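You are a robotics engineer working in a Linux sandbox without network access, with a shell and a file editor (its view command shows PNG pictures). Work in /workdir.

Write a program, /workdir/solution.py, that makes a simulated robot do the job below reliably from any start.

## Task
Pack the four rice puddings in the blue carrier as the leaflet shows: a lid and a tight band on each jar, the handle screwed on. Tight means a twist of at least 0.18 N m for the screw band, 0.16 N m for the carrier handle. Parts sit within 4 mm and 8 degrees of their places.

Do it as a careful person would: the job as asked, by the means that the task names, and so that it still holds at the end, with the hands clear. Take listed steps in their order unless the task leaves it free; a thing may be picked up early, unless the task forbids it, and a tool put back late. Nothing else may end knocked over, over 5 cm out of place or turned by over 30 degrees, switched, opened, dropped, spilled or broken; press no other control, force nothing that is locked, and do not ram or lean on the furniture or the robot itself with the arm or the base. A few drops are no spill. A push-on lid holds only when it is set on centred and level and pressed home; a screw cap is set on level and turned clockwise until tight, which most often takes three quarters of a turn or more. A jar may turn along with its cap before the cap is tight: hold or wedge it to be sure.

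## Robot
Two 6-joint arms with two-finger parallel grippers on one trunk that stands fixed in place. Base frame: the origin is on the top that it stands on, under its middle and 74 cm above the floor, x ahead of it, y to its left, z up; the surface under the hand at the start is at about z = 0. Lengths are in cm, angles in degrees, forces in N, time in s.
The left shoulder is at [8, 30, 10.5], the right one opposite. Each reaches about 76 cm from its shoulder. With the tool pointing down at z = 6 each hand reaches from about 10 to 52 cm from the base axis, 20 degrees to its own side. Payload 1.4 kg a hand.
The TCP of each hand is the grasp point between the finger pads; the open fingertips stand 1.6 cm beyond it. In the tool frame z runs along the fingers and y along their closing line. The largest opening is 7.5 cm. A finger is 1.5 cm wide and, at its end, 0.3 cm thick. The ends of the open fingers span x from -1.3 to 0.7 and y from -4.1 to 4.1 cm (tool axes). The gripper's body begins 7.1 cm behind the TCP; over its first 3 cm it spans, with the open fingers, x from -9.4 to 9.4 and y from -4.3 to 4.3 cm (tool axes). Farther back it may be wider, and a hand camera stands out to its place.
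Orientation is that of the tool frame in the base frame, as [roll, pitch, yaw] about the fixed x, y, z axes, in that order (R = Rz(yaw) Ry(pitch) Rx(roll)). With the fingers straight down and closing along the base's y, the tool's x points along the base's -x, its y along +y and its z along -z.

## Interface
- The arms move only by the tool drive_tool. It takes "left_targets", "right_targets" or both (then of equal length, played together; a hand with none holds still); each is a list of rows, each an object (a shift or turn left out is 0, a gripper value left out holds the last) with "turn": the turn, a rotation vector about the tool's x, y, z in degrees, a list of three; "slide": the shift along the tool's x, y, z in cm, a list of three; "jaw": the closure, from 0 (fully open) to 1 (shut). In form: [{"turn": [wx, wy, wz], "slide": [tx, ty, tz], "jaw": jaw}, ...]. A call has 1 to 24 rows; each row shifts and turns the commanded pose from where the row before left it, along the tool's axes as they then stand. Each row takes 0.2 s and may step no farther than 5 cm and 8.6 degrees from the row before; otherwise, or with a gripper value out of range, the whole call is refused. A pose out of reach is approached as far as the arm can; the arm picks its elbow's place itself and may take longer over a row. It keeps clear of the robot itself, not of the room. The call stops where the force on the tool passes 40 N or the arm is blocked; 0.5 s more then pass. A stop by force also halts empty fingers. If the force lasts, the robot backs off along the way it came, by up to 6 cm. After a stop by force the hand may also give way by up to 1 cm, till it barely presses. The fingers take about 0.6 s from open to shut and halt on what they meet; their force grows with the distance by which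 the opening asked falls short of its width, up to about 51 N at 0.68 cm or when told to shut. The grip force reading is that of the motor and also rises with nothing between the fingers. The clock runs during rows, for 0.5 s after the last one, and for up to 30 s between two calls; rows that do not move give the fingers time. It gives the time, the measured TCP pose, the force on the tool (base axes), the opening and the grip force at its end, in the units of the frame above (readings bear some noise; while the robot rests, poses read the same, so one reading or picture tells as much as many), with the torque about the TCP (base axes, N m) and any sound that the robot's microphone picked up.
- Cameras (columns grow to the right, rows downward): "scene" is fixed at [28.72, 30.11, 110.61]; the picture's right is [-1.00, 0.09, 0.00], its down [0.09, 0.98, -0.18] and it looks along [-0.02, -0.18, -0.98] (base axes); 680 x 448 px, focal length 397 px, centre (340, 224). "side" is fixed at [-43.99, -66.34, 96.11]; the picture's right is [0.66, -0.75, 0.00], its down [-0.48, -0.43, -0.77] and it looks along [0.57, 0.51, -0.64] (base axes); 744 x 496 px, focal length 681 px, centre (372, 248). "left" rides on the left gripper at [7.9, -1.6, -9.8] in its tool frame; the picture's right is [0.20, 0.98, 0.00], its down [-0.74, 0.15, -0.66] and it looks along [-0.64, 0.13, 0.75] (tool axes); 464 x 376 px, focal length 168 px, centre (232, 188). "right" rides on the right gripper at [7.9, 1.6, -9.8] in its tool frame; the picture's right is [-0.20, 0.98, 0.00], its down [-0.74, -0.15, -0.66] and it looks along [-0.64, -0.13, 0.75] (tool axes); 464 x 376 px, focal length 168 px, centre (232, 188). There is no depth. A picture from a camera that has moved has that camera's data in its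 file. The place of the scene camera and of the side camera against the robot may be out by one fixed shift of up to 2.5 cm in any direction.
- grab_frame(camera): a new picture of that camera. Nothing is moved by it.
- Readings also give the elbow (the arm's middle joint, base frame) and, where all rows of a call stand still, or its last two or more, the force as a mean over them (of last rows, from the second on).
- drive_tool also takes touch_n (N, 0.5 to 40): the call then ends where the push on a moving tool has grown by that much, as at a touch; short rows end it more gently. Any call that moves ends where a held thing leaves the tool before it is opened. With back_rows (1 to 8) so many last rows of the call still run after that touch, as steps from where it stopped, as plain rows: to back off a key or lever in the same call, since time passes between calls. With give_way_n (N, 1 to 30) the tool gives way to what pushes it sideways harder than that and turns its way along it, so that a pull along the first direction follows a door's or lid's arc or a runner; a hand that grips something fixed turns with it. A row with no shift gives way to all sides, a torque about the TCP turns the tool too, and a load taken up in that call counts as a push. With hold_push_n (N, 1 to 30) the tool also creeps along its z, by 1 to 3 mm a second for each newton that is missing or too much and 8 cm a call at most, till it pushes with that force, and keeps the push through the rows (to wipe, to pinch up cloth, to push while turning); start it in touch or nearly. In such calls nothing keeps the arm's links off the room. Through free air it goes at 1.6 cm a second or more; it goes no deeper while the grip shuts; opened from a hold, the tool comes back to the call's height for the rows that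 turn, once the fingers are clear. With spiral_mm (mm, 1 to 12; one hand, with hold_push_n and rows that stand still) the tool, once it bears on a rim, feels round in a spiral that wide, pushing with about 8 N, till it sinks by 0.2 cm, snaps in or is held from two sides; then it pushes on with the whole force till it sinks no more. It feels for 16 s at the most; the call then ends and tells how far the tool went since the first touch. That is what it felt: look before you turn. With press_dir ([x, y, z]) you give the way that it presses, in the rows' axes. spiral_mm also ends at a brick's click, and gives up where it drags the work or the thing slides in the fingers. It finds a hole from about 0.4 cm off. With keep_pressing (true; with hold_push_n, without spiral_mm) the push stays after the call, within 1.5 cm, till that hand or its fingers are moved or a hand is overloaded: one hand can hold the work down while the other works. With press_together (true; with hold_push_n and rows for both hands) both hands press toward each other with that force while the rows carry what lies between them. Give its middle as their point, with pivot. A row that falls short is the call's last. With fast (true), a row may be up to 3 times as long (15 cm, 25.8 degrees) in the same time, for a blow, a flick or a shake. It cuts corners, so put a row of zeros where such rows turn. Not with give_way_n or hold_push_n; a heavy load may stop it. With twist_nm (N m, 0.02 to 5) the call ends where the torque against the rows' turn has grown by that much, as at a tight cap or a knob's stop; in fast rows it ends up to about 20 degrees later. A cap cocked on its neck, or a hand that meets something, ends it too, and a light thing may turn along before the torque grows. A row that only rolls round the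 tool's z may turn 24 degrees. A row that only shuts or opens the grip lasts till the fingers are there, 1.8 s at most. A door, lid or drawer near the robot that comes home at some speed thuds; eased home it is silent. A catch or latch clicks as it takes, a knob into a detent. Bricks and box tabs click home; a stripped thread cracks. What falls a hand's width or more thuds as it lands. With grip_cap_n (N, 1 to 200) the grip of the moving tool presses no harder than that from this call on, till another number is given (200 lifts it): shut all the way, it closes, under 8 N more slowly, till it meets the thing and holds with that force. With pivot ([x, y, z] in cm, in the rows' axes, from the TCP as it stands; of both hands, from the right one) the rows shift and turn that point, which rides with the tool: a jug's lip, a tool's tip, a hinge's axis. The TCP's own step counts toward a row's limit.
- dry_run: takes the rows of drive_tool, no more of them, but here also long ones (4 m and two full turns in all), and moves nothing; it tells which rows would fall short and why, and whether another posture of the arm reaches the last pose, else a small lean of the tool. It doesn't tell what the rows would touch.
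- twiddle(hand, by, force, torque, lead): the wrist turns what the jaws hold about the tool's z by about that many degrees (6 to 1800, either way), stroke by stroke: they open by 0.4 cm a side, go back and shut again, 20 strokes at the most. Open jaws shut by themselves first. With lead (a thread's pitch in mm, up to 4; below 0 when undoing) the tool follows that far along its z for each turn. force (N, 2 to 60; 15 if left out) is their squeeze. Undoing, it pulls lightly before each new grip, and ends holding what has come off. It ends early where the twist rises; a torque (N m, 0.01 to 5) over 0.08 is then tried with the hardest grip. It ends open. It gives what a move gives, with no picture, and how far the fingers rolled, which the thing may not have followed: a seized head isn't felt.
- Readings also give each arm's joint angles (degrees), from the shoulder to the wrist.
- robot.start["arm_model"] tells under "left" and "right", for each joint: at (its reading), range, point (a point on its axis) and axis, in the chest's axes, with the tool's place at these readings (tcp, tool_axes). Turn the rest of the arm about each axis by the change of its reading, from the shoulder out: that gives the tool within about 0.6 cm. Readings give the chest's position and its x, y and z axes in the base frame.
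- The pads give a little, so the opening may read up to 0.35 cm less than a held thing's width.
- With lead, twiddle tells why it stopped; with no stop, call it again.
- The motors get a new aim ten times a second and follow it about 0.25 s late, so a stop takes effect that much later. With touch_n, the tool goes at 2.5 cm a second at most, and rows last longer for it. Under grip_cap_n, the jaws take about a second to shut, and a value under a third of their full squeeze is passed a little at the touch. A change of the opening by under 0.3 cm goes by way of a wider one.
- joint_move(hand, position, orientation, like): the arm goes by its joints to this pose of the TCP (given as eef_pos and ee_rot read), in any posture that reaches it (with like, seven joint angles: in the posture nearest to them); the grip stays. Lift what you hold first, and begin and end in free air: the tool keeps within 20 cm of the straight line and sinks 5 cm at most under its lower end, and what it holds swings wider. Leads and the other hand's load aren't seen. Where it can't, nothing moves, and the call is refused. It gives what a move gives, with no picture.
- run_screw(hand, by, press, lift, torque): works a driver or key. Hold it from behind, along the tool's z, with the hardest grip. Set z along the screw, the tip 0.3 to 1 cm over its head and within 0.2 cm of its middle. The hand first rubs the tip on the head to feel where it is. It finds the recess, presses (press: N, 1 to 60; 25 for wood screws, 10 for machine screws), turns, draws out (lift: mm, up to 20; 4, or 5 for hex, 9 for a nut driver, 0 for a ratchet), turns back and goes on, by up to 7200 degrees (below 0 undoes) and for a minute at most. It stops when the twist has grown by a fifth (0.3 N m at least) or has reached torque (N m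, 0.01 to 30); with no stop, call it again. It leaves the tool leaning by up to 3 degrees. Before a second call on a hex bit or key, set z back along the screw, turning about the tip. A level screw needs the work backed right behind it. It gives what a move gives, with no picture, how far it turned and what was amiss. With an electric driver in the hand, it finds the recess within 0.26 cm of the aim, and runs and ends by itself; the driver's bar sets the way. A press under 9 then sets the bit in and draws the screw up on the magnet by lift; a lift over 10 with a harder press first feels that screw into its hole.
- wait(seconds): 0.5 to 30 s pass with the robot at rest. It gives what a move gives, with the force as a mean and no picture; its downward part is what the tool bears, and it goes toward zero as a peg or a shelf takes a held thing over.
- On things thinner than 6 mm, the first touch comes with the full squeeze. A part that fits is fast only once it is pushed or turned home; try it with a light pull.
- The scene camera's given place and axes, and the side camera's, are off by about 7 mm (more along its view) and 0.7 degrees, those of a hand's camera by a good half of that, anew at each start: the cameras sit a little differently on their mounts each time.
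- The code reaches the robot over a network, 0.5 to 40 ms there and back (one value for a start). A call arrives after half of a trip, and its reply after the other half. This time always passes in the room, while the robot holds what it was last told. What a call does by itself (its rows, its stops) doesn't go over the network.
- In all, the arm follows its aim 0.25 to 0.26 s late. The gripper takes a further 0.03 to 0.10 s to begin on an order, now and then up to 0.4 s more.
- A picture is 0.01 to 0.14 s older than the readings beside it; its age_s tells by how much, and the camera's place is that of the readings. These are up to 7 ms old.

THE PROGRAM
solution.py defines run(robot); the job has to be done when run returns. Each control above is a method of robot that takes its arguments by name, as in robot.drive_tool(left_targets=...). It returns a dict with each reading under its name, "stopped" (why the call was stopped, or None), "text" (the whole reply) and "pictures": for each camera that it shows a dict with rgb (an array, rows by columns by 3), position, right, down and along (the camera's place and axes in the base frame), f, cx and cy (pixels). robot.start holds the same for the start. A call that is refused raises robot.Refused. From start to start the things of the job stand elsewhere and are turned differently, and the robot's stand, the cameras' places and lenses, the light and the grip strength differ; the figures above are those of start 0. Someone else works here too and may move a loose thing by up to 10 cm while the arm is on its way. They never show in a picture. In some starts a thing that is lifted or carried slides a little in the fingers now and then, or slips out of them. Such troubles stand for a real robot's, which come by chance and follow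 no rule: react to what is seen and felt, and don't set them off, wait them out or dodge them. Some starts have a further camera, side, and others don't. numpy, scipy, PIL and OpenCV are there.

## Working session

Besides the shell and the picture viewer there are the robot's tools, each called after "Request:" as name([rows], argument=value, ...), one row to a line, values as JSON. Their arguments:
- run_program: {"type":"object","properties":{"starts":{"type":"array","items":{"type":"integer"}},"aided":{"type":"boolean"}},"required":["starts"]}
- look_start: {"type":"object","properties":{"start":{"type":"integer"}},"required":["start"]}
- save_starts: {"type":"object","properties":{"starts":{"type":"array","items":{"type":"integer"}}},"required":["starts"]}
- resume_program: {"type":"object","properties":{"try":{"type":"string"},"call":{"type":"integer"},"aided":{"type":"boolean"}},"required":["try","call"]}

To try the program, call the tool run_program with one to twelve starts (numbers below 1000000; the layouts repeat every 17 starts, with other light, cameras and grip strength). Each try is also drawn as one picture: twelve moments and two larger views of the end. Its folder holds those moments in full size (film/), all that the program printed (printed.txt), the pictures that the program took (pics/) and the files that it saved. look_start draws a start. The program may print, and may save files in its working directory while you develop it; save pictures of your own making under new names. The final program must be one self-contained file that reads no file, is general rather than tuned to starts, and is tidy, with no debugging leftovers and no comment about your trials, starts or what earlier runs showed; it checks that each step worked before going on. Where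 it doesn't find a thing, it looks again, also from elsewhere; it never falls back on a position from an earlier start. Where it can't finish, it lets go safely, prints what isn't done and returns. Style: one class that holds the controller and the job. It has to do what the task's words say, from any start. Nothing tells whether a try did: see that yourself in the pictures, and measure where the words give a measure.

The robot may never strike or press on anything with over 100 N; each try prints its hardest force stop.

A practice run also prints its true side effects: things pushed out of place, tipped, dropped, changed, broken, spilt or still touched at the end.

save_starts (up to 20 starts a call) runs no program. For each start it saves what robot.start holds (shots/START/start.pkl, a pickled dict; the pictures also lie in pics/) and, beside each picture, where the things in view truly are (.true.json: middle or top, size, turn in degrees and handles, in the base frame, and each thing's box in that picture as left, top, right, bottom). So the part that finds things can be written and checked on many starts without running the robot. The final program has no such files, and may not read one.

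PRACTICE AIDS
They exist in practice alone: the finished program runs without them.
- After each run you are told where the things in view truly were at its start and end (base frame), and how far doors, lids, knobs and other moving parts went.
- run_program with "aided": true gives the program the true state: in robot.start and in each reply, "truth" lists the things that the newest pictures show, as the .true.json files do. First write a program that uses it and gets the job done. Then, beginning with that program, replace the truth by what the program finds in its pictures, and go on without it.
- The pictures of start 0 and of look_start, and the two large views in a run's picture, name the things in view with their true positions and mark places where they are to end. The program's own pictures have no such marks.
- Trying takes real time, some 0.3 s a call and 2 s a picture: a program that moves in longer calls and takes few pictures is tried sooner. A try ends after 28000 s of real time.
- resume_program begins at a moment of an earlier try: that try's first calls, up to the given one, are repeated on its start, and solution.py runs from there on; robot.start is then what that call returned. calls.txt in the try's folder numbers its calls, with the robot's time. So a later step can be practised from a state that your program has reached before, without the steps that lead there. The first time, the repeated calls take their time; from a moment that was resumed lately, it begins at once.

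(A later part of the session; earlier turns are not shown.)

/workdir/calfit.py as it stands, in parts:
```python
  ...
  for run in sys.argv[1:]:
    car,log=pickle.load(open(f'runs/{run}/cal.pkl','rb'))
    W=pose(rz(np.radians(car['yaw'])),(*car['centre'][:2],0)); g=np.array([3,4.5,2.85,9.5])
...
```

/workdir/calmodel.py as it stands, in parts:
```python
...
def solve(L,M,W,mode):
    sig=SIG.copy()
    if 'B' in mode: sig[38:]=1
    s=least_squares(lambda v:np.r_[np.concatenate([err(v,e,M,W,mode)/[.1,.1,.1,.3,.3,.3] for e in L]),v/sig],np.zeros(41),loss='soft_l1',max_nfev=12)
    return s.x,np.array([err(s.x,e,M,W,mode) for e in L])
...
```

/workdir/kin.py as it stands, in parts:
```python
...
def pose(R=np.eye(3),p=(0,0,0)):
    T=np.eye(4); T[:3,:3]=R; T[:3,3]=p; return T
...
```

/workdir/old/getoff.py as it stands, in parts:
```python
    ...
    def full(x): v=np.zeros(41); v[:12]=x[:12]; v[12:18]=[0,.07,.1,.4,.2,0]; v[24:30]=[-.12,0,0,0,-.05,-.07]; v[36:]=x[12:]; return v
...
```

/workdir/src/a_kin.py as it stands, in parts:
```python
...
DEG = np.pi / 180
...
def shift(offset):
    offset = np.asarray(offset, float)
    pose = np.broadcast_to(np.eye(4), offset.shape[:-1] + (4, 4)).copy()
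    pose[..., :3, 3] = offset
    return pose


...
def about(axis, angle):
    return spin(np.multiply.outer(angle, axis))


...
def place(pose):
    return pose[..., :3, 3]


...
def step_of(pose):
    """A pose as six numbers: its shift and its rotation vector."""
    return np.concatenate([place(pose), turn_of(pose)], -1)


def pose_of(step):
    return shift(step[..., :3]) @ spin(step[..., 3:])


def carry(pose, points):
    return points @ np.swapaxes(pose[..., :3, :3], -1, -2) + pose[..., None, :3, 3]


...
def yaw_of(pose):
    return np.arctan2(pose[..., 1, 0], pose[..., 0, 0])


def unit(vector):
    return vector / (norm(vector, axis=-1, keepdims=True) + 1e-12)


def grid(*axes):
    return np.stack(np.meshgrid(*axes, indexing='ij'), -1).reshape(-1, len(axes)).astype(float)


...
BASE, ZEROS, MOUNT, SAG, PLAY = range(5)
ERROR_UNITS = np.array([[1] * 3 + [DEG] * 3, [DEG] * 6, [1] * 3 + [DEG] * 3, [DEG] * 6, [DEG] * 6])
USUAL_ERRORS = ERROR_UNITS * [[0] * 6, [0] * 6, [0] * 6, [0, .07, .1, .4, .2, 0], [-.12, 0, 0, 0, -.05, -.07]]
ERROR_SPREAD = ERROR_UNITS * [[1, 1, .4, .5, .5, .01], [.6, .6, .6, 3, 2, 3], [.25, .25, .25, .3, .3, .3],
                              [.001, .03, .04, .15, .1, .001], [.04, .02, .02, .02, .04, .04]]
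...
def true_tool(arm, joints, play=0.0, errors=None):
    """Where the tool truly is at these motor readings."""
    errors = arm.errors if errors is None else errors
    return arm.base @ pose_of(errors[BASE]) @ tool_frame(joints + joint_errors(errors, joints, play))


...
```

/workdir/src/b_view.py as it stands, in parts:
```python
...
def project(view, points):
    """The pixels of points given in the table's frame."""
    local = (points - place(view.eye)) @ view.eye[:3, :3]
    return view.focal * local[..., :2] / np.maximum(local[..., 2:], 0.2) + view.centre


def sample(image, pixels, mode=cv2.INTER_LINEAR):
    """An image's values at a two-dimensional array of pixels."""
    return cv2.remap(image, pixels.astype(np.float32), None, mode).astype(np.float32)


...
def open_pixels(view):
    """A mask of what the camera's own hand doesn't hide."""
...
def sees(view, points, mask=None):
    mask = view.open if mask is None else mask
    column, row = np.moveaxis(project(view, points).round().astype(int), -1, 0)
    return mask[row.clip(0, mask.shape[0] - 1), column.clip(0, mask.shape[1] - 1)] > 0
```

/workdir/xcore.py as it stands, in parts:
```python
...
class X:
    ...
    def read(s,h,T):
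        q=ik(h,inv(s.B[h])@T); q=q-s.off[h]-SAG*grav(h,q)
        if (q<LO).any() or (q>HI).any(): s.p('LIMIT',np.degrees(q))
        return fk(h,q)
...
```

Request:
run_program(starts=[0,1,2,3,4,5,6,7,8,9,10,11], aided=true)

```text
start 0: the program ran to its end; ended at 77 s after 78 calls; force stops 0; side effects: none; picture: runs/009_start0/film.png
truly, at the start (base frame, cm): jar carrier middle [30.3, 11.9, 2.0], turned 25.0 degrees; pudding jar middle [21.5, 51.1, 4.3], turned 44.0 degrees; pudding jar lid middle [45.8, -11.0, 2.1], turned 97.0 degrees; pudding jar middle [41.8, 41.2, 4.3], turned 89.0 degrees; pudding jar lid middle [43.7, -23.9, 2.1], turned 23.0 degrees; pudding jar middle [32.7, 53.4, 4.3], turned 130.0 degrees; pudding jar lid middle [48.0, 9.4, 1.1], turned 31.0 degrees; pudding jar middle [38.8, 31.4, 4.3], turned 103.0 degrees; pudding jar lid middle [20.6, -6.1, 1.8], turned -106.0 degrees; screw band middle [35.2, -6.1, 1.8], turned 111.0 degrees; screw band middle [53.9, -14.0, 0.8], turned -3.0 degrees; screw band middle [29.4, -23.3, 1.8], turned -87.0 degrees; screw band middle [16.1, -20.0, 0.8], turned 177.0 degrees; carrier handle middle [36.1, -38.2, 1.7], turned 2.0 degrees; pudding board middle [33.4, 43.4, 0.5], turned -112.0 degrees; lid board middle [35.5, -16.0, 1.0], turned -90.0 degrees
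truly, at the end (base frame, cm): jar carrier middle [30.3, 11.9, 2.0], turned 25.0 degrees; pudding jar middle [21.5, 51.1, 4.3], turned 44.0 degrees; pudding jar lid middle [45.8, -11.0, 2.1], turned 97.0 degrees; pudding jar middle [41.8, 41.2, 4.3], turned 89.0 degrees; pudding jar lid middle [43.7, -23.9, 2.1], turned 23.0 degrees; pudding jar middle [32.7, 53.4, 4.3], turned 130.0 degrees; pudding jar lid middle [48.0, 9.4, 1.1], turned 31.0 degrees; pudding jar middle [38.8, 31.4, 4.3], turned 103.0 degrees; pudding jar lid middle [20.6, -6.1, 1.8], turned -106.0 degrees; screw band middle [35.2, -6.1, 1.8], turned 111.0 degrees; screw band middle [53.9, -14.0, 0.8], turned -3.0 degrees; screw band middle [29.4, -23.3, 1.8], turned -87.0 degrees; screw band middle [16.1, -20.0, 0.8], turned 177.0 degrees; carrier handle middle [36.1, -38.2, 1.7], turned 2.0 degrees; pudding board middle [33.4, 43.4, 0.5], turned -112.0 degrees; napkin middle [34.4, -48.1, 1.9], its own corners [[37.2, -40.3, 0.1], [42.2, -48.4, 0.1], [32.9, -59.1, 0.1], [26.0, -52.5, 0.1]], 26% lying open
61 0 117 0 real 144 cpu 1 2 True

start 1: the program ran to its end; ended at 84 s after 81 calls; force stops 0; side effects: none; picture: runs/009_start1/film.png
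truly, at the start (base frame, cm): jar carrier middle [40.5, 5.9, 2.0], turned 8.0 degrees; pudding jar middle [35.6, 44.1, 4.3], turned 66.0 degrees; pudding jar lid middle [48.4, -9.5, 1.1], turned -29.0 degrees; pudding jar middle [18.2, 21.3, 3.8], turned 98.0 degrees; pudding jar lid middle [18.4, 0.1, 1.1], turned 30.0 degrees; pudding jar middle [19.9, 32.6, 4.0], turned 55.0 degrees; pudding jar lid middle [39.9, -42.5, 1.1], turned -117.0 degrees; pudding jar middle [51.4, 38.6, 4.0], turned -16.0 degrees; pudding jar lid middle [30.7, -10.4, 1.1], turned 92.0 degrees; screw band middle [46.0, -26.0, 1.8], turned 90.0 degrees; screw band middle [38.9, -12.2, 1.6], turned 172.0 degrees; screw band middle [54.4, -24.1, 0.8], turned 113.0 degrees; screw band middle [23.4, -34.9, 1.8], turned -115.0 degrees; carrier handle middle [22.2, -10.2, 6.1], turned -152.0 degrees; pudding board middle [35.6, 33.0, 0.5], turned -93.0 degrees; lid board middle [35.5, -26.0, 1.0], turned -90.0 degrees
truly, at the end (base frame, cm): jar carrier middle [40.5, 5.9, 2.0], turned 8.0 degrees; pudding jar middle [35.6, 44.1, 4.3], turned 66.0 degrees; pudding jar lid middle [48.4, -9.5, 1.1], turned -29.0 degrees; pudding jar middle [18.2, 21.3, 3.8], turned 98.0 degrees; pudding jar lid middle [18.4, 0.1, 1.1], turned 30.0 degrees; pudding jar middle [19.9, 32.6, 4.0], turned 55.0 degrees; pudding jar lid middle [39.9, -42.5, 1.1], turned -117.0 degrees; pudding jar middle [51.4, 38.6, 4.0], turned -16.0 degrees; pudding jar lid middle [30.7, -10.4, 1.1], turned 92.0 degrees; screw band middle [46.0, -26.0, 1.8], turned 90.0 degrees; screw band middle [38.9, -12.2, 1.6], turned 172.0 degrees; screw band middle [54.4, -24.1, 0.8], turned 113.0 degrees; screw band middle [23.4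, -34.9, 1.8], turned -115.0 degrees; carrier handle middle [22.2, -10.2, 6.1], turned -152.0 degrees; pudding board middle [35.6, 33.0, 0.5], turned -93.0 degrees; lid board middle [35.5, -26.0, 1.0], turned -90.0 degrees
178 8 153 8 real 189 cpu 1 2 True

start 2: the program ran to its end; ended at 87 s after 80 calls; force stops 0; side effects: none; picture: runs/009_start2/film.png
truly, at the start (base frame, cm): jar carrier middle [40.6, 10.7, 2.0], turned -12.0 degrees; pudding jar middle [29.2, 56.4, 4.0], turned -43.0 degrees; pudding jar lid middle [37.9, -9.3, 2.1], turned -112.0 degrees; pudding jar middle [37.1, 29.5, 4.3], turned 57.0 degrees; pudding jar lid middle [17.2, -3.7, 1.1], turned -179.0 degrees; pudding jar middle [25.6, 45.9, 4.3], turned 178.0 degrees; pudding jar lid middle [27.4, -23.9, 2.1], turned 142.0 degrees; pudding jar middle [23.8, 21.2, 3.3], turned 24.0 degrees; pudding jar lid middle [45.5, -16.2, 2.1], turned -25.0 degrees; screw band middle [55.3, -15.5, 0.8], turned -15.0 degrees; screw band middle [31.2, -33.3, 0.8], turned -158.0 degrees; screw band middle [47.5, -24.8, 1.8], turned 118.0 degrees; screw band middle [20.0, 10.9, 0.8], turned 107.0 degrees; carrier handle middle [16.3, -18.5, 6.1], turned -56.0 degrees; pudding board middle [35.5, 42.0, 0.5], turned -90.0 degrees; lid board middle [35.5, -16.0, 1.0], turned -90.0 degrees
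truly, at the end (base frame, cm): jar carrier middle [40.6, 10.7, 2.0], turned -12.0 degrees; pudding jar middle [29.2, 56.4, 4.0], turned -43.0 degrees; pudding jar lid middle [37.9, -9.3, 2.1], turned -112.0 degrees; pudding jar middle [37.1, 29.5, 4.3], turned 57.0 degrees; pudding jar lid middle [17.2, -3.7, 1.1], turned -179.0 degrees; pudding jar middle [25.6, 45.9, 4.3], turned 178.0 degrees; pudding jar lid middle [27.4, -23.9, 2.1], turned 142.0 degrees; pudding jar middle [23.8, 21.2, 3.3], turned 24.0 degrees; pudding jar lid middle [45.5, -16.2, 2.1], turned -25.0 degrees; screw band middle [55.3, -15.5, 0.8], turned -15.0 degrees; screw band middle [31.2, -33.3, 0.8], turned -158.0 degrees; screw band middle [47.5, -24.8, 1.8], turned 118.0 degrees; screw band middle [20.0, 10.9, 0.8], turned 107.0 degrees; carrier handle middle [16.3, -18.5, 6.1], turned -56.0 degrees; pudding board middle [35.5, 42.0, 0.5], turned -90.0 degrees; napkin middle [34.5, -47.9, 2.1], its own corners [[37.2, -40.3, 0.1], [42.2, -48.4, 0.1], [32.9, -59.1, 0.1], [26.0, -52.7, 0.1]], 27% lying open
179 8 136 0 real 168 cpu 1 2 True

start 3: the program ran to its end; ended at 83 s after 79 calls; force stops 0; side effects: none; picture: runs/009_start3/film.png
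truly, at the start (base frame, cm): jar carrier middle [36.7, 3.5, 2.0], turned -97.0 degrees; pudding jar middle [47.2, 31.4, 4.3], turned -89.0 degrees; pudding jar lid middle [39.0, -15.0, 2.1], turned -167.0 degrees; pudding jar middle [28.7, 43.8, 4.3], turned -26.0 degrees; pudding jar lid middle [33.8, -22.3, 2.1], turned 54.0 degrees; pudding jar middle [38.3, 18.7, 4.1], turned 39.0 degrees; pudding jar lid middle [34.6, -31.3, 2.1], turned 69.0 degrees; pudding jar middle [48.6, 43.1, 4.3], turned -42.0 degrees; pudding jar lid middle [21.9, -4.8, 1.1], turned -179.0 degrees; screw band middle [47.8, -27.0, 1.8], turned -171.0 degrees; screw band middle [44.5, -40.0, 1.8], turned 111.0 degrees; screw band middle [26.3, -37.1, 1.8], turned 122.0 degrees; screw band middle [24.7, -26.5, 1.8], turned 86.0 degrees; carrier handle middle [16.3, -18.6, 1.6], turned 175.0 degrees; pudding board middle [34.3, 33.3, 0.5], turned -94.0 degrees; lid board middle [35.1, -27.3, 1.0], turned -94.0 degrees
truly, at the end (base frame, cm): jar carrier middle [36.7, 3.5, 2.0], turned -97.0 degrees; pudding jar middle [47.2, 31.4, 4.3], turned -89.0 degrees; pudding jar lid middle [39.0, -15.0, 2.1], turned -167.0 degrees; pudding jar middle [28.7, 43.8, 4.3], turned -26.0 degrees; pudding jar lid middle [33.8, -22.3, 2.1], turned 54.0 degrees; pudding jar middle [38.3, 18.7, 4.1], turned 39.0 degrees; pudding jar lid middle [34.6, -31.3, 2.1], turned 69.0 degrees; pudding jar middle [48.6, 43.1, 4.3], turned -42.0 degrees; pudding jar lid middle [21.9, -4.8, 1.1], turned -179.0 degrees; screw band middle [47.8, -27.0, 1.8], turned -171.0 degrees; screw band middle [44.5, -40.0, 1.8], turned 111.0 degrees; screw band middle [26.3, -37.1, 1.8], turned 122.0 degrees; screw band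 middle [24.7, -26.5, 1.8], turned 86.0 degrees; carrier handle middle [16.3, -18.6, 1.6], turned 175.0 degrees; pudding board middle [34.3, 33.3, 0.5], turned -94.0 degrees; lid board middle [35.1, -27.3, 1.0], turned -94.0 degrees
159 0 176 8 real 173 cpu 1 2 True

start 4: the program ran to its end; ended at 85 s after 80 calls; force stops 0; side effects: none; picture: runs/009_start4/film.png
truly, at the start (base frame, cm): jar carrier middle [38.8, 16.3, 2.0], turned -80.0 degrees; pudding jar middle [47.7, 35.0, 4.3], turned -110.0 degrees; pudding jar lid middle [42.1, -5.4, 2.1], turned 15.0 degrees; pudding jar middle [20.3, 18.7, 3.3], turned -177.0 degrees; pudding jar lid middle [53.2, -21.5, 1.1], turned -174.0 degrees; pudding jar middle [26.0, 34.9, 4.3], turned 93.0 degrees; pudding jar lid middle [28.8, -30.9, 1.3], turned 34.0 degrees; pudding jar middle [19.9, 26.9, 3.3], turned 30.0 degrees; pudding jar lid middle [17.5, -10.9, 1.1], turned 138.0 degrees; screw band middle [44.2, -27.3, 1.8], turned 83.0 degrees; screw band middle [32.9, -16.4, 1.8], turned -99.0 degrees; screw band middle [17.2, 9.5, 0.8], turned -38.0 degrees; screw band middle [20.7, -1.9, 1.3], turned 36.0 degrees; carrier handle middle [32.6, 1.3, 6.1], turned -140.0 degrees; pudding board middle [37.3, 42.1, 0.5], turned -91.0 degrees; lid board middle [35.5, -16.0, 1.0], turned -90.0 degrees
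truly, at the end (base frame, cm): jar carrier middle [38.8, 16.3, 2.0], turned -80.0 degrees; pudding jar middle [47.7, 35.0, 4.3], turned -110.0 degrees; pudding jar lid middle [42.1, -5.4, 2.1], turned 15.0 degrees; pudding jar middle [20.3, 18.7, 3.3], turned -177.0 degrees; pudding jar lid middle [53.2, -21.5, 1.1], turned -174.0 degrees; pudding jar middle [26.0, 34.9, 4.3], turned 93.0 degrees; pudding jar lid middle [28.8, -30.9, 1.3], turned 34.0 degrees; pudding jar middle [19.9, 26.9, 3.3], turned 30.0 degrees; pudding jar lid middle [17.5, -10.9, 1.1], turned 138.0 degrees; screw band middle [44.2, -27.3, 1.8], turned 83.0 degrees; screw band middle [32.9, -16.4, 1.8], turned -99.0 degrees; screw band middle [17.2, 9.5, 0.8], turned -38.0 degrees; screw band middle [20.7, -1.9, 1.3], turned 36.0 degrees; carrier handle middle [32.6, 1.3, 6.1], turned -140.0 degrees; napkin middle [34.5, -47.9, 2.1], its own corners [[37.2, -40.3, 0.1], [42.2, -48.4, 0.1], [32.9, -59.1, 0.1], [26.0, -52.7, 0.1]], 27% lying open; pudding board middle [37.3, 42.1, 0.5], turned -91.0 degrees
141 0 123 8 real 162 cpu 1 2 True

start 5: the program ran to its end; ended at 86 s after 80 calls; force stops 0; side effects: none; picture: runs/009_start5/film.png
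truly, at the start (base frame, cm): jar carrier middle [41.1, 11.8, 2.0], turned 7.0 degrees; pudding jar middle [36.3, 39.5, 4.3], turned -9.0 degrees; pudding jar lid middle [29.3, -31.3, 1.1], turned -154.0 degrees; pudding jar middle [22.2, 46.9, 4.3], turned 172.0 degrees; pudding jar lid middle [37.2, -4.0, 2.1], turned 61.0 degrees; pudding jar middle [22.0, 38.9, 4.3], turned -123.0 degrees; pudding jar lid middle [15.7, 7.9, 1.1], turned 165.0 degrees; pudding jar middle [17.1, 29.7, 3.9], turned -153.0 degrees; pudding jar lid middle [21.2, -0.2, 1.1], turned 164.0 degrees; screw band middle [55.5, -13.9, 0.8], turned -117.0 degrees; screw band middle [24.9, 9.3, 0.8], turned -164.0 degrees; screw band middle [16.0, -11.7, 0.8], turned -159.0 degrees; screw band middle [34.9, -13.1, 1.8], turned 78.0 degrees; carrier handle middle [27.4, -4.3, 7.1], turned 179.0 degrees; pudding board middle [34.7, 39.0, 0.5], turned -99.0 degrees; lid board middle [35.5, -16.0, 1.0], turned -90.0 degrees
truly, at the end (base frame, cm): jar carrier middle [41.1, 11.8, 2.0], turned 7.0 degrees; pudding jar middle [36.3, 39.5, 4.3], turned -9.0 degrees; pudding jar lid middle [29.3, -31.3, 1.1], turned -154.0 degrees; pudding jar middle [22.2, 46.9, 4.3], turned 172.0 degrees; pudding jar lid middle [37.2, -4.0, 2.1], turned 61.0 degrees; pudding jar middle [22.0, 38.9, 4.3], turned -123.0 degrees; pudding jar lid middle [15.7, 7.9, 1.1], turned 165.0 degrees; pudding jar middle [17.1, 29.7, 3.9], turned -153.0 degrees; pudding jar lid middle [21.2, -0.2, 1.1], turned 164.0 degrees; screw band middle [55.5, -13.9, 0.8], turned -117.0 degrees; screw band middle [24.9, 9.3, 0.8], turned -164.0 degrees; screw band middle [16.0, -11.7, 0.8], turned -159.0 degrees; screw band middle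 [34.9, -13.1, 1.8], turned 78.0 degrees; carrier handle middle [27.4, -4.3, 7.1], turned 179.0 degrees; pudding board middle [34.7, 39.0, 0.5], turned -99.0 degrees; napkin middle [34.5, -47.9, 2.1], its own corners [[37.2, -40.3, 0.1], [42.2, -48.4, 0.1], [32.9, -59.1, 0.1], [26.0, -52.7, 0.1]], 27% lying open
171 8 124 0 real 189 cpu 1 2 True

start 6: the program ran to its end; ended at 87 s after 79 calls; force stops 0; side effects: none; picture: runs/009_start6/film.png
truly, at the start (base frame, cm): jar carrier middle [37.8, -3.8, 2.0], turned 99.0 degrees; pudding jar middle [30.4, 14.0, 4.3], turned -91.0 degrees; pudding jar lid middle [26.7, -48.5, 2.1], turned -15.0 degrees; pudding jar middle [25.1, 37.7, 3.8], turned 54.0 degrees; pudding jar lid middle [35.7, -19.9, 1.1], turned -166.0 degrees; pudding jar middle [37.4, 35.8, 4.3], turned 109.0 degrees; pudding jar lid middle [23.5, -25.6, 2.1], turned 25.0 degrees; pudding jar middle [48.2, 25.2, 4.3], turned 126.0 degrees; pudding jar lid middle [21.6, -8.4, 1.1], turned 100.0 degrees; screw band middle [55.2, -36.3, 0.8], turned 159.0 degrees; screw band middle [38.3, -35.5, 1.8], turned 92.0 degrees; screw band middle [42.9, -50.7, 1.3], turned -170.0 degrees; screw band middle [21.9, -39.0, 1.8], turned 161.0 degrees; carrier handle middle [33.1, -48.4, 7.1], turned 16.0 degrees; pudding board middle [34.7, 22.9, 0.5], turned -84.0 degrees; napkin middle [34.5, -67.9, 2.1], its own corners [[37.2, -60.3, 0.1], [42.2, -68.4, 0.1], [32.9, -79.1, 0.1], [26.0, -72.7, 0.1]], 27% lying open
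truly, at the end (base frame, cm): jar carrier middle [37.8, -3.8, 2.0], turned 99.0 degrees; pudding jar middle [30.4, 14.0, 4.3], turned -91.0 degrees; pudding jar lid middle [26.7, -48.5, 2.1], turned -15.0 degrees; pudding jar middle [25.1, 37.7, 3.8], turned 54.0 degrees; pudding jar lid middle [35.7, -19.9, 1.1], turned -166.0 degrees; pudding jar middle [37.4, 35.8, 4.3], turned 109.0 degrees; pudding jar lid middle [23.5, -25.6, 2.1], turned 25.0 degrees; pudding jar middle [48.2, 25.2, 4.3], turned 126.0 degrees; pudding jar lid middle [21.6, -8.4, 1.1], turned 100.0 degrees; screw band middle [55.2, -36.3, 0.8], turned 159.0 degrees; screw band middle [38.3, -35.5, 1.8], turned 92.0 degrees; screw band middle [42.9, -50.7, 1.3], turned -170.0 degrees; screw band middle [21.9, -39.0, 1.8], turned 161.0 degrees; carrier handle middle [33.1, -48.4, 7.1], turned 16.0 degrees; lid board middle [34.8, -35.7, 1.0], turned -88.0 degrees; pudding board middle [34.7, 22.9, 0.5], turned -84.0 degrees
148 8 181 0 real 150 cpu 1 2 True

start 7: the program ran to its end; ended at 85 s after 79 calls; force stops 0; side effects: none; picture: runs/009_start7/film.png
truly, at the start (base frame, cm): jar carrier middle [38.2, 21.4, 2.0], turned -62.0 degrees; pudding jar middle [22.8, 64.6, 4.3], turned 39.0 degrees; pudding jar lid middle [34.8, -21.4, 1.1], turned 101.0 degrees; pudding jar middle [21.0, 50.7, 4.3], turned 118.0 degrees; pudding jar lid middle [47.9, -11.1, 2.1], turned 71.0 degrees; pudding jar middle [37.2, 49.7, 4.3], turned 32.0 degrees; pudding jar lid middle [20.9, 19.5, 1.1], turned 27.0 degrees; pudding jar middle [15.7, 43.4, 3.8], turned -25.0 degrees; pudding jar lid middle [42.7, -20.0, 1.7], turned -128.0 degrees; screw band middle [26.9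, -18.9, 1.8], turned 168.0 degrees; screw band middle [16.5, -3.9, 0.8], turned 110.0 degrees; screw band middle [20.5, 10.9, 0.8], turned -110.0 degrees; screw band middle [19.1, -13.4, 1.3], turned -95.0 degrees; carrier handle middle [37.6, -10.9, 7.1], turned 5.0 degrees; napkin middle [34.5, -37.9, 2.1], its own corners [[37.2, -30.3, 0.1], [42.2, -38.4, 0.1], [32.9, -49.1, 0.1], [26.0, -42.7, 0.1]], 27% lying open; pudding carrier leaflet middle [62.9, 20.7, 13.3], turned -91.0 degrees
truly, at the end (base frame, cm): jar carrier middle [38.2, 21.4, 2.0], turned -62.0 degrees; pudding jar middle [22.8, 64.6, 4.3], turned 39.0 degrees; pudding jar lid middle [34.8, -21.4, 1.1], turned 101.0 degrees; pudding jar middle [21.0, 50.7, 4.3], turned 118.0 degrees; pudding jar lid middle [47.9, -11.1, 2.1], turned 71.0 degrees; pudding jar middle [37.2, 49.7, 4.3], turned 32.0 degrees; pudding jar lid middle [20.9, 19.5, 1.1], turned 27.0 degrees; pudding jar middle [15.7, 43.4, 3.8], turned -25.0 degrees; pudding jar lid middle [42.7, -20.0, 1.7], turned -128.0 degrees; screw band middle [26.9, -18.9, 1.8], turned 168.0 degrees; screw band middle [16.5, -3.9, 0.8], turned 110.0 degrees; screw band middle [20.5, 10.9, 0.8], turned -110.0 degrees; screw band middle [19.1, -13.4, 1.3], turned -95.0 degrees; carrier handle middle [37.6, -10.9, 7.1], turned 5.0 degrees; napkin middle [34.5, -37.9, 2.1], its own corners [[37.2, -30.3, 0.1], [42.2, -38.4, 0.1], [32.9, -49.1, 0.1], [26.0, -42.7, 0.1]], 27% lying open; daisy pitcher middle [22.5, -49.8, 6.0], turned -90.0 degrees
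truly, parts that move: left lid clip turns from 0 (shut) to 70 (open) degrees: 70 at the start, 70 to 70 on the way, 70 at the end
100 8 77 0 real 197 cpu 1 2 True

start 8: the program ran to its end; ended at 78 s after 79 calls; force stops 0; side effects: none; picture: runs/009_start8/film.png
truly, at the start (base frame, cm): jar carrier middle [22.8, 13.6, 2.0], turned 91.0 degrees; pudding jar middle [14.4, 32.9, 3.9], turned 106.0 degrees; pudding jar lid middle [35.5, -22.7, 2.1], turned 115.0 degrees; pudding jar middle [30.8, 33.6, 4.3], turned 148.0 degrees; pudding jar lid middle [42.6, -28.3, 2.1], turned -111.0 degrees; pudding jar middle [16.8, 52.9, 4.3], turned 101.0 degrees; pudding jar lid middle [38.3, -2.0, 1.7], turned 0.0 degrees; pudding jar middle [39.0, 22.4, 3.3], turned 144.0 degrees; pudding jar lid middle [29.6, -13.7, 2.1], turned 169.0 degrees; screw band middle [48.6, -13.5, 0.8], turned -19.0 degrees; screw band middle [37.5, 4.5, 0.8], turned 12.0 degrees; screw band middle [22.4, -30.6, 1.4], turned -180.0 degrees; screw band middle [11.6, -8.1, 0.8], turned 153.0 degrees; carrier handle middle [35.3, -37.6, 1.7], turned -180.0 degrees; pudding board middle [30.5, 42.0, 0.5], turned -90.0 degrees; lid board middle [30.5, -16.0, 1.0], turned -90.0 degrees
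truly, at the end (base frame, cm): jar carrier middle [22.8, 13.6, 2.0], turned 91.0 degrees; pudding jar middle [14.4, 32.9, 3.9], turned 106.0 degrees; pudding jar lid middle [35.5, -22.7, 2.1], turned 115.0 degrees; pudding jar middle [30.8, 33.6, 4.3], turned 148.0 degrees; pudding jar lid middle [42.6, -28.3, 2.1], turned -111.0 degrees; pudding jar middle [16.8, 52.9, 4.3], turned 101.0 degrees; pudding jar lid middle [38.3, -2.0, 1.7], turned 0.0 degrees; pudding jar middle [39.0, 22.4, 3.3], turned 144.0 degrees; pudding jar lid middle [29.6, -13.7, 2.1], turned 169.0 degrees; screw band middle [48.6, -13.5, 0.8], turned -19.0 degrees; screw band middle [37.5, 4.5, 0.8], turned 12.0 degrees; screw band middle [22.4, -30.6, 1.4], turned -180.0 degrees; screw band middle [11.6, -8.1, 0.8], turned 153.0 degrees; carrier handle middle [35.3, -37.6, 1.7], turned -180.0 degrees; pudding board middle [30.5, 42.0, 0.5], turned -90.0 degrees; napkin middle [29.5, -48.1, 1.8], its own corners [[32.4, -39.9, 0.1], [37.3, -48.4, 0.1], [27.9, -59.1, 0.1], [21.0, -52.7, 0.1]], 26% lying open
27 0 82 8 real 183 cpu 1 2 True

start 9: the program ran to its end; ended at 81 s after 80 calls; force stops 0; side effects: none; picture: runs/009_start9/film.png
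truly, at the start (base frame, cm): jar carrier middle [34.4, 5.4, 2.0], turned -86.0 degrees; pudding jar middle [47.5, 44.3, 4.3], turned -101.0 degrees; pudding jar lid middle [47.4, -12.7, 2.1], turned -54.0 degrees; pudding jar middle [38.4, 49.4, 4.3], turned 70.0 degrees; pudding jar lid middle [17.4, -9.4, 1.1], turned -145.0 degrees; pudding jar middle [22.4, 29.4, 4.3], turned 84.0 degrees; pudding jar lid middle [38.7, -10.2, 2.1], turned 24.0 degrees; pudding jar middle [42.0, 24.1, 4.3], turned -19.0 degrees; pudding jar lid middle [17.2, -1.9, 1.1], turned 5.0 degrees; screw band middle [15.6, -21.9, 0.8], turned 58.0 degrees; screw band middle [37.5, -23.5, 1.8], turned 75.0 degrees; screw band middle [24.0, -29.0, 1.8], turned 64.0 degrees; screw band middle [46.4, -30.8, 1.8], turned -64.0 degrees; carrier handle middle [49.9, -4.8, 6.1], turned -98.0 degrees; pudding board middle [35.5, 37.0, 0.5], turned -90.0 degrees; lid board middle [35.5, -21.0, 1.0], turned -90.0 degrees
truly, at the end (base frame, cm): jar carrier middle [34.4, 5.4, 2.0], turned -86.0 degrees; pudding jar middle [47.5, 44.3, 4.3], turned -101.0 degrees; pudding jar lid middle [47.4, -12.7, 2.1], turned -54.0 degrees; pudding jar middle [38.4, 49.4, 4.3], turned 70.0 degrees; pudding jar lid middle [17.4, -9.4, 1.1], turned -145.0 degrees; pudding jar middle [22.4, 29.4, 4.3], turned 84.0 degrees; pudding jar lid middle [38.7, -10.2, 2.1], turned 24.0 degrees; pudding jar middle [42.0, 24.1, 4.3], turned -19.0 degrees; pudding jar lid middle [17.2, -1.9, 1.1], turned 5.0 degrees; screw band middle [15.6, -21.9, 0.8], turned 58.0 degrees; screw band middle [37.5, -23.5, 1.8], turned 75.0 degrees; screw band middle [24.0, -29.0, 1.8], turned 64.0 degrees; screw band middle [46.4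, -30.8, 1.8], turned -64.0 degrees; carrier handle middle [49.9, -4.8, 6.1], turned -98.0 degrees; pudding board middle [35.5, 37.0, 0.5], turned -90.0 degrees; napkin middle [34.5, -52.9, 2.1], its own corners [[37.2, -45.3, 0.1], [42.2, -53.4, 0.1], [32.9, -64.1, 0.1], [26.0, -57.7, 0.1]], 27% lying open
134 8 131 8 real 180 cpu 1 2 True

start 10: the program ran to its end; ended at 85 s after 79 calls; force stops 0; side effects: none; picture: runs/009_start10/film.png
truly, at the start (base frame, cm): jar carrier middle [35.2, 6.1, 2.0], turned -83.0 degrees; pudding jar middle [36.7, 27.4, 4.3], turned 161.0 degrees; pudding jar lid middle [54.8, -27.4, 1.1], turned 149.0 degrees; pudding jar middle [28.7, 45.3, 4.3], turned -107.0 degrees; pudding jar lid middle [43.5, -13.2, 2.1], turned -55.0 degrees; pudding jar middle [17.8, 9.8, 3.3], turned 73.0 degrees; pudding jar lid middle [25.6, -17.1, 2.1], turned -69.0 degrees; pudding jar middle [26.5, 30.7, 4.3], turned 47.0 degrees; pudding jar lid middle [18.5, -24.9, 1.1], turned 82.0 degrees; screw band middle [29.3, -36.6, 1.8], turned -85.0 degrees; screw band middle [46.1, -21.5, 1.8], turned 8.0 degrees; screw band middle [43.1, -33.2, 1.8], turned 78.0 degrees; screw band middle [17.4, -14.9, 0.8], turned -148.0 degrees; carrier handle middle [33.5, -43.1, 6.1], turned -155.0 degrees; lid board middle [35.5, -26.0, 1.0], turned -90.0 degrees; pudding board middle [35.7, 34.1, 0.5], turned -84.0 degrees
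truly, at the end (base frame, cm): jar carrier middle [35.2, 6.1, 2.0], turned -83.0 degrees; pudding jar middle [36.7, 27.4, 4.3], turned 161.0 degrees; pudding jar lid middle [54.8, -27.4, 1.1], turned 149.0 degrees; pudding jar middle [28.7, 45.3, 4.3], turned -107.0 degrees; pudding jar lid middle [43.5, -13.2, 2.1], turned -55.0 degrees; pudding jar middle [17.8, 9.8, 3.3], turned 73.0 degrees; pudding jar lid middle [25.6, -17.1, 2.1], turned -69.0 degrees; pudding jar middle [26.5, 30.7, 4.3], turned 47.0 degrees; pudding jar lid middle [18.5, -24.9, 1.1], turned 82.0 degrees; screw band middle [29.3, -36.6, 1.8], turned -85.0 degrees; screw band middle [46.1, -21.5, 1.8], turned 8.0 degrees; screw band middle [43.1, -33.2, 1.8], turned 78.0 degrees; screw band middle [17.4, -14.9, 0.8], turned -148.0 degrees; carrier handle middle [33.5, -43.1, 6.1], turned -155.0 degrees; pudding board middle [35.7, 34.1, 0.5], turned -84.0 degrees; lid board middle [35.5, -26.0, 1.0], turned -90.0 degrees
136 0 134 8 real 181 cpu 1 2 True

start 11: the program ran to its end; ended at 89 s after 83 calls; force stops 0; side effects: none; picture: runs/009_start11/film.png
truly, at the start (base frame, cm): jar carrier middle [35.5, 3.0, 2.0], turned -90.0 degrees; pudding jar middle [20.7, 11.4, 3.3], turned -116.0 degrees; pudding jar lid middle [48.9, -13.2, 2.1], turned -19.0 degrees; pudding jar middle [29.6, 46.9, 3.9], turned 93.0 degrees; pudding jar lid middle [55.3, -24.5, 1.1], turned 129.0 degrees; pudding jar middle [18.7, 37.2, 3.8], turned 144.0 degrees; pudding jar lid middle [39.1, -13.1, 2.1], turned 66.0 degrees; pudding jar middle [30.3, 23.6, 4.3], turned 8.0 degrees; pudding jar lid middle [17.4, -9.8, 1.1], turned -64.0 degrees; screw band middle [33.2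, -30.4, 1.8], turned 60.0 degrees; screw band middle [15.6, -21.8, 0.8], turned -147.0 degrees; screw band middle [30.6, -15.3, 1.8], turned 88.0 degrees; screw band middle [24.2, -36.5, 1.8], turned -53.0 degrees; carrier handle middle [41.3, -47.1, 1.7], turned 4.0 degrees; pudding board middle [35.5, 32.0, 0.5], turned -90.0 degrees; lid board middle [35.5, -26.0, 1.0], turned -90.0 degrees
truly, at the end (base frame, cm): jar carrier middle [35.5, 3.0, 2.0], turned -90.0 degrees; pudding jar middle [20.7, 11.4, 3.3], turned -116.0 degrees; pudding jar lid middle [48.9, -13.2, 2.1], turned -19.0 degrees; pudding jar middle [29.6, 46.9, 3.9], turned 93.0 degrees; pudding jar lid middle [55.3, -24.5, 1.1], turned 129.0 degrees; pudding jar middle [18.7, 37.2, 3.8], turned 144.0 degrees; pudding jar lid middle [39.1, -13.1, 2.1], turned 66.0 degrees; pudding jar middle [30.3, 23.6, 4.3], turned 8.0 degrees; pudding jar lid middle [17.4, -9.8, 1.1], turned -64.0 degrees; screw band middle [33.2, -30.4, 1.8], turned 60.0 degrees; screw band middle [15.6, -21.8, 0.8], turned -147.0 degrees; screw band middle [30.6, -15.3, 1.8], turned 88.0 degrees; screw band middle [24.2, -36.5, 1.8], turned -53.0 degrees; carrier handle middle [41.3, -47.1, 1.7], turned 4.0 degrees; pudding board middle [35.5, 32.0, 0.5], turned -90.0 degrees; lid board middle [35.5, -26.0, 1.0], turned -90.0 degrees
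157 8 159 8 real 201 cpu 1 2 True
```

```bash
cd /workdir
cat > src/c_fit.py <<'EOF'


def silhouette(corners, eye):
    """A convex piece's outline as a loop of rays from the eye, and the outward normal of each link."""
    rays = corners - eye
    ahead = unit(np.clip(eye, corners.min(0), corners.max(0)) - eye)
    across = unit(np.cross(ahead, [.48, .6, .64]))
    flat = rays @ np.c_[across, np.cross(ahead, across)] / np.maximum(rays @ ahead, 1e-3)[:, None]
    order = cv2.convexHull(flat.astype(np.float32), returnPoints=False).ravel()
    loop = rays[np.r_[order, order[0]]]
    return loop, unit(np.cross(loop[1:], loop[:-1]))


def contour(view, kind, pose):
    """Points on a thing's edges in its own frame, a pixel's length across each, and the piece it is of."""
    eye = place(inv(pose) @ view.eye)
    outlines = [silhouette(piece.corners, eye) for piece in kind.pieces]
    found = []
    for index, (piece, (loop, normals)) in enumerate(zip(kind.pieces, outlines)):
        run = np.r_[0, np.cumsum(norm(np.diff(unit(loop), axis=0), axis=1))] * view.focal
        marks = np.arange(0.5, run[-1], max(2.0, run[-1] / 150))
        rays = np.stack([np.interp(marks, run, column) for column in loop.T], -1)
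        across = normals[np.searchsorted(run, marks) - 1] * norm(rays, axis=1, keepdims=True) / view.focal
        keep = np.ones(len(rays), bool)
        for other in piece.behind:
            keep &= (unit(rays) @ outlines[other][1].T).max(1) * view.focal > 0.5
        for other in piece.within:
            keep &= (unit(rays) @ outlines[other][1].T).max(1) * view.focal < -2
        found.append((rays[keep] + eye, across[keep], np.full(keep.sum(), index)))
    return [np.concatenate(column) for column in zip(*found)]


def match_edges(view, mask, kind, pose, reach):
    """For each edge point in sight: how far off the likeliest edge of the picture lies, and how good it is."""
    points, across, owner = contour(view, kind, pose)
    seen = sees(view, carry(pose, points), mask)
    if seen.sum() < 8:
        return None
    points, across, owner = points[seen], across[seen], owner[seen]
    span = np.ceil(2 * reach) + 2.5
    offsets = np.arange(-span, span + .1, .5)
    colours = sample(view.image, project(view, carry(pose, points[:, None] + offsets[:, None] * across[:, None])),
                     cv2.INTER_CUBIC)
    slope = norm(colours[:, 6:-2] - colours[:, 2:-6], axis=2)
    before, peak, after = slope[:, :-2], slope[:, 1:-1], slope[:, 2:]
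    tone = kind.tone(view, colours)
    inside, outside = tone[:, 1:-9], tone[:, 9:-1]
    inner, outer = np.array([piece.sides for piece in kind.pieces])[owner].T[..., None]
    contrast = peak / (kind.faint * (colours[:, 5:-5].mean(2) + 40))
    quality = (((peak >= before) & (peak > after)) * contrast ** 2 / (1 + contrast ** 2)
               * (1 - abs(inner) * abs(inside - (inner > 0))) * (1 - abs(outer) * abs(outside - (outer > 0))))
    offsets = offsets[5:-5] + .25 * (before - after) / np.minimum(before - 2 * peak + after, -1e-3)
    best = np.arange(len(points)), (quality * np.exp(-.5 * (offsets / reach) ** 2)).argmax(1)
    pull = across / (across ** 2).sum(1, keepdims=True)
    return Record(offsets=offsets[best].clip(-span, span), quality=quality[best], share=seen.mean(), owner=owner,
                  slopes=np.c_[pull, np.cross(points, pull)], points=points, across=across)


def fit_pose(sights, kind, pose, spread, reaches, prior=None):
    """Moves a thing's pose till its edges lie on those in the pictures. Sights are views with masks.

    The spread says how far (cm, degrees; own axes) it may lie from the prior, the reaches how far
    edges are sought in each round. The score, from 0 to 1, is the share of edges that were found.
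    """
    prior = pose if prior is None else prior
    stiffness = np.diag((np.array(spread) * ERROR_UNITS[BASE]) ** -2.0)
    fit = Record(pose=pose, score=0.0, scores=np.zeros(0), count=0, share=0.0, certainty=0 * stiffness)
    for reach in reaches:
        matches = [m for m in (match_edges(view, mask, kind, fit.pose, reach) for view, mask in sights) if m]
        if not matches:
            fit.score = 0.0
            break
        slopes, offsets, quality = (np.concatenate([getattr(m, name) for m in matches])
                                    for name in ('slopes', 'offsets', 'quality'))
        away, step = step_of(inv(prior) @ fit.pose), np.zeros(6)
        for scale in (reach, .7 * reach, .5 * reach, .4 * reach):
            weights = quality / (1 + ((offsets - slopes @ step) / scale) ** 2) ** 2 / max(1.0, scale ** 2)
            fit.certainty = slopes.T * weights @ slopes
            step = np.linalg.solve(fit.certainty + stiffness, slopes.T @ (weights * offsets) - stiffness @ away)
        fit.pose = fit.pose @ pose_of(step)
        hits = [m.quality * np.exp(-.5 * ((m.offsets - m.slopes @ step) / .8) ** 2) for m in matches]
        fit.score, fit.scores = np.concatenate(hits).mean(), np.array([hit.mean() for hit in hits])
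        fit.count, fit.share = len(quality), max(m.share for m in matches)
    return fit
EOF
cat > src/d_kinds.py <<'EOF'


# --------------------------------------------------------------------------------------- things

def piece(corners, sides=(1, -.6), behind=(), within=()):
    """A convex piece. Its sides say how surely the thing's colour is (+) or isn't (-) inside and outside."""
    return Record(corners=corners, sides=sides, behind=behind, within=within)


def ramp(value, low, high):
    return np.clip((value - low) / (high - low), 0, 1)


def blue_tone(view, colours):
    red, green, blue = np.moveaxis(np.log(colours + 6), -1, 0)
    return ramp(blue - red, .12, .3) * ramp(blue - green, -.02, .08)


POCKETS = grid((-4.62, 4.62), (-4.62, 4.62), (1,))
CARRIER = Record(name='carrier', tone=blue_tone, faint=.06, pieces=[
    piece(grid((-9.5, 9.5), (-9.5, 9.5), (0, 3)), (1, -1)),
    piece(grid((-9.5, 9.5), (-9.5, 9.5), (3,)), (1, 1), within=[0]),
    *[piece(centre + grid((-2.71, 2.71), (-2.71, 2.71), (2,)), (1, 1)) for centre in POCKETS]])
EOF
cat > src/e_cal.py <<'EOF'


# ---------------------------------------------------------------------------------- calibration

def aim_view(view):
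    """Gives a view the pose that its arm's calibration tells."""
    arm = view.arm
    view.tool = true_tool(arm, view.joints, view.play)
    view.eye = view.tool @ arm.mount @ pose_of(arm.errors[MOUNT])


def plane(low, high, cell, height):
    xs, ys = np.arange(low[0], high[0], cell), np.arange(low[1], high[1], cell)
    return grid(xs, ys, (height,)).reshape(len(xs), len(ys), 3)


def best_rectangle(votes, points, half, turns):
    """The place and turn of the rectangle that has most of the votes inside it and fewest around it."""
    cell = points[1, 0, 0] - points[0, 0, 0]
    reach = np.ceil((norm(half) + 3) / cell) * cell
    around = plane((-reach, -reach), (reach + cell / 2, reach + cell / 2), cell, 0)
    best = []
    for turn in turns:
        outside = (abs(carry(about(Z, -turn), around))[..., :2] - half).max(-1)
        stencil = np.where(outside < 0, 1.0, -1.0 * (outside < 2)) / (outside < 0).sum()
        score = cv2.filter2D(votes.astype(np.float32), -1, stencil, borderType=cv2.BORDER_CONSTANT)
        best.append((score.max(), shift(points.reshape(-1, 3)[score.argmax()] * [1, 1, 0]) @ about(Z, turn)))
    return max(best, key=lambda found: found[0])


def spot_carrier(views, low=(0, -50), high=(70, 50)):
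    points = plane(low, high, .5, 2)
    seen = [sees(view, points) for view in views]
    votes = sum(s * blue_tone(v, sample(v.image, project(v, points))) for v, s in zip(views, seen))
    return best_rectangle((votes + .05) / (sum(seen) + .1 * len(views)), points, (9.8, 9.8), np.arange(0, 90, 5) * DEG)[1]


def solve_errors(arms, views, carrier):
    """Finds the arms' errors and the carrier's pose that explain where each view saw the carrier."""
    spread = np.r_[5, 5, 10 * DEG, np.tile(ERROR_SPREAD.ravel(), len(arms))]
    slack = np.diag((ERROR_UNITS[BASE] * [.04, .04, .04, .08, .08, .08]) ** 2)
    groups = [[view for view in views if view.arm is arm] for arm in arms]
    views = sum(groups, [])
    whiten = np.array([inv(np.linalg.cholesky(inv(view.certainty) + slack)) for view in views])
    sightings = np.array([view.carrier for view in views])

    def unpack(guess):
        values = guess * spread
        moved = shift([values[0], values[1], 0]) @ carrier @ about(Z, values[2])
        return moved, USUAL_ERRORS + values[3:].reshape(len(arms), 5, 6)

    def misfit(guess):
        moved, errors = unpack(guess)
        eyes = [true_tool(arm, np.array([v.joints for v in group]), np.array([v.play for v in group]), own)
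                @ arm.mount @ pose_of(own[MOUNT]) for arm, group, own in zip(arms, groups, errors) if group]
        return (whiten @ step_of(inv(moved) @ np.concatenate(eyes) @ sightings)[..., None])[..., 0]

    guess, weights = np.zeros(len(spread)), np.full(len(views), 1e-2)
    for scale in (30, 15, 8, 5, 4, 4, 4):
        now = misfit(guess)
        slopes = np.stack([(misfit(guess + 1e-4 * e) - now).ravel() / 1e-4 for e in np.eye(len(guess))], 1)
        weighted = slopes.T * weights.repeat(6)
        guess -= np.linalg.solve(weighted @ slopes + np.eye(len(guess)), weighted @ now.ravel() + guess)
        misses = norm(misfit(guess), axis=1)
        weights = 1 / (1 + (misses / scale) ** 2) ** 2 * (4 / scale) ** 2
    moved, errors = unpack(guess)
    for arm, own in zip(arms, errors):
        arm.errors = own
    for view, miss in zip(views, misses):
        view.miss = miss
    return moved


def calibrate(arms, views, carrier):
    """Calibrates the arms on the carrier's edges, and gives the carrier's pose."""
    for reaches in ((8, 6, 4, 2, 1.2, 1), (4, 2, 1.2, 1), (2, 1.2, 1)):
        for view in views:
            view.miss = np.inf
            if sees(view, carry(carrier, CARRIER.pieces[1].corners * [.7, .7, 1])).sum() < 3:
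                continue
            guess = spot_carrier([view], place(carrier) - 20, place(carrier) + 20) if reaches[0] > 4 else carrier
            fit = fit_pose([(view, view.open)], CARRIER, guess, (3, 3, 3, 5, 5, 8), reaches)
            if fit.score > .42 and fit.share > .5:
                view.carrier, view.certainty, view.miss = inv(view.eye) @ fit.pose, fit.certainty, 0.0
            view.score = fit.score
        usable = [view for view in views if view.miss == 0]
        if usable:
            carrier = solve_errors(arms, usable, carrier)
        for view in views:
            aim_view(view)
    return carrier
EOF
cat > dev.py <<'EOF'
import glob,pickle,sys,time,os
os.environ['OMP_NUM_THREADS']='1'; os.environ['OPENBLAS_NUM_THREADS']='1'
for f in sorted(glob.glob('/workdir/src/*.py')): exec(compile(open(f).read(),f,'exec'))
np.set_printoptions(precision=2,suppress=True,linewidth=220)
def load(run):
    V=[Record(**v) for v in pickle.load(open(f'runs/{run}/views.pkl','rb'))]
    A={h:Record(name=h,base=shift([6,30*s,10.5]),errors=USUAL_ERRORS.copy()) for h,s in(('left',1),('right',-1))}
    seen={}
    for v in V:
        v.arm=A[v.arm]; v.arm.mount=inv(v.tool)@v.eye; aim_view(v); v.open=open_pixels(v)
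        for t in v.truth or []: seen[(t['name'],tuple(np.round(t['centre'])))]=t
    return list(A.values()),V,[seen[k] for k in sorted(seen)]
def draw(view,kind,pose,im,k=1,col=(0,255,0),o=(0,0)):
    p=carry(pose,contour(view,kind,pose)[0]); p=p[sees(view,p)]
    for u in project(view,p): cv2.circle(im,tuple(((u-o+.5)*k-.5).round().astype(int).tolist()),0,col,-1)
def tile(I,n,name='v/a.png'):
    I=list(I)
    while len(I)%n: I.append(I[0]*0)
    cv2.imwrite(name,np.vstack([np.hstack(I[i:i+n]) for i in range(0,len(I),n)])[...,::-1])
EOF
cat > t2.py <<'EOF'
from dev import *
for run in sys.argv[1:]:
    run=run.replace('runs/',''); A,V,T=load(run); t=time.time()
    C0=spot_carrier(V[:24]); C=calibrate(A,V,C0); tc=[t for t in T if t['name']=='jar carrier'][0]
    print(run,'%.1fs'%(time.time()-t),(place(C0)-place(C))[:2],(place(C)-tc['centre'])[:2],'%.1f'%((yaw_of(C)/DEG-tc['yaw']+45)%90-45),end=' ')
    for a in A:
        m=np.array([v.miss for v in V if v.arm is a]); print('|',(m<6).sum(),np.isfinite(m).sum(),'%.1f %.2f'%(np.median(m[m<99]),np.median([v.score for v in V if v.arm is a and v.miss<6])),(a.errors[ZEROS]/DEG).round(1),a.errors[MOUNT,:3],end=' ')
    print()
    pickle.dump(([a.errors for a in A],C),open(f'runs/{run}/cal.pkl','wb'))
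EOF
python t2.py runs/009_start*
```

```text
009_start0 2.1s [ 3.16 -0.11] [-1.96  0.21] -0.2 | 14 15 1.8 0.76 [ 0.3  0.  -0.1  3.8  0.6 -0.5] [-0.13 -0.09 -0.64] | 13 14 1.6 0.71 [-0.5 -0.2 -0.2  5.   1.3 -0.1] [ 0.04 -0.42 -0.27] 
009_start1 2.0s [ 0.71 -0.43] [-0.71  0.53] 0.2 | 15 15 1.7 0.77 [ 0.2  0.4 -0.5  1.3  0.1  2.6] [ 0.09  0.09 -0.52] | 15 15 2.0 0.80 [-0.3  0.4 -0.2  1.7  2.6  4.5] [-0.07 -0.32  0.52] 
009_start10 2.0s [-1.73  1.45] [ 1.03 -0.55] 0.0 | 14 15 2.2 0.86 [ 0.6  0.4 -0.6 -0.  -3.4 -2.9] [ 0.03 -0.14 -0.27] | 14 14 2.0 0.88 [-0.2  0.1 -0.4 -4.7 -0.9 -0.7] [ 0.4   0.05 -0.46] 
009_start11 2.1s [ 0.64 -0.88] [-0.64  0.38] 0.2 | 15 15 1.4 0.70 [-0.   0.5 -0.4 -0.2  0.9  1.5] [-0.02  0.   -0.32] | 15 15 1.8 0.82 [-0.3  0.  -0.3  3.1  0.9  5.6] [-0.29  0.13 -0.46] 
009_start2 2.0s [ 0.42 -0.17] [-0.52 -0.03] -0.5 | 16 16 1.4 0.81 [ 0.3 -0.1 -0.2  0.8 -0.9 -2.1] [-0.15  0.16 -0.08] | 15 15 2.0 0.85 [-0.4  0.5 -0.5  1.5  1.8 -0.8] [ 0.29  0.08 -0.3 ] 
009_start3 2.0s [1.29 0.14] [-0.99 -0.14] -0.5 | 17 17 1.5 0.81 [-0.1  0.1 -0.1  0.9 -0.7  1.1] [ 0.06  0.   -0.26] | 14 14 1.8 0.88 [-0.  -0.  -0.4  3.5 -0.3  1.2] [-0.07  0.14  0.39] 
009_start4 1.9s [-0.11  0.2 ] [-0.19 -0.  ] 0.2 | 13 13 1.3 0.72 [-0.4 -0.1 -0.1 -1.2  1.6 -1.2] [ 0.08  0.06 -0.07] | 2 2 0.6 0.45 [ 0.2 -0.  -0.3  1.3 -0.9 -1.4] [-0.09 -0.13  0.02] 
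009_start5 2.0s [ 0.22 -0.36] [-0.32  0.06] -0.0 | 15 16 1.9 0.83 [-0.   0.5  0.1 -0.4  0.2  1.7] [-0.25 -0.1  -0.37] | 14 14 1.9 0.72 [-0.1 -0.2  0.1  0.3  0.6 -3.7] [-0.16 -0.39 -0.6 ] 
009_start6 2.0s [ 0.87 -0.73] [-0.67  0.03] 0.3 | 14 14 1.6 0.82 [-0.1  0.1 -0.6  1.7  0.6  0.6] [ 0.11 -0.1  -0.72] | 16 16 1.7 0.88 [ 0.1  0.6  0.1  1.   0.7 -2.6] [-0.23  0.07 -0.14] 
009_start7 1.8s [ 2.47 -0.02] [-1.67  0.12] 0.6 | 14 14 1.2 0.78 [-0.4 -0.2  0.   2.6  1.3 -3.2] [0.17 0.19 0.23] | 13 13 1.4 0.84 [ 0.2  0.4 -0.1  3.9  0.6 -3.5] [-0.06  0.3  -0.54] 
009_start8 1.8s [-1.49 -0.99] [0.19 0.39] 0.2 | 13 13 1.4 0.89 [-0.6  0.3  0.1 -1.4  3.1  0.5] [-0.26 -0.24  0.11] | 13 13 1.4 0.81 [ 0.6  0.4  0.  -1.  -1.4  2.9] [ 0.15 -0.25  0.02] 
009_start9 2.1s [-3.76 -0.87] [ 1.86 -0.03] -0.0 | 15 16 1.5 0.89 [ 0.1  0.6 -0.2 -5.2  1.  -7. ] [ 0.18  0.4  -0.49] | 14 14 1.5 0.85 [-0.2  0.2 -0.5 -3.8  0.   0.1] [ 0.12 -0.59 -0.58] 
```

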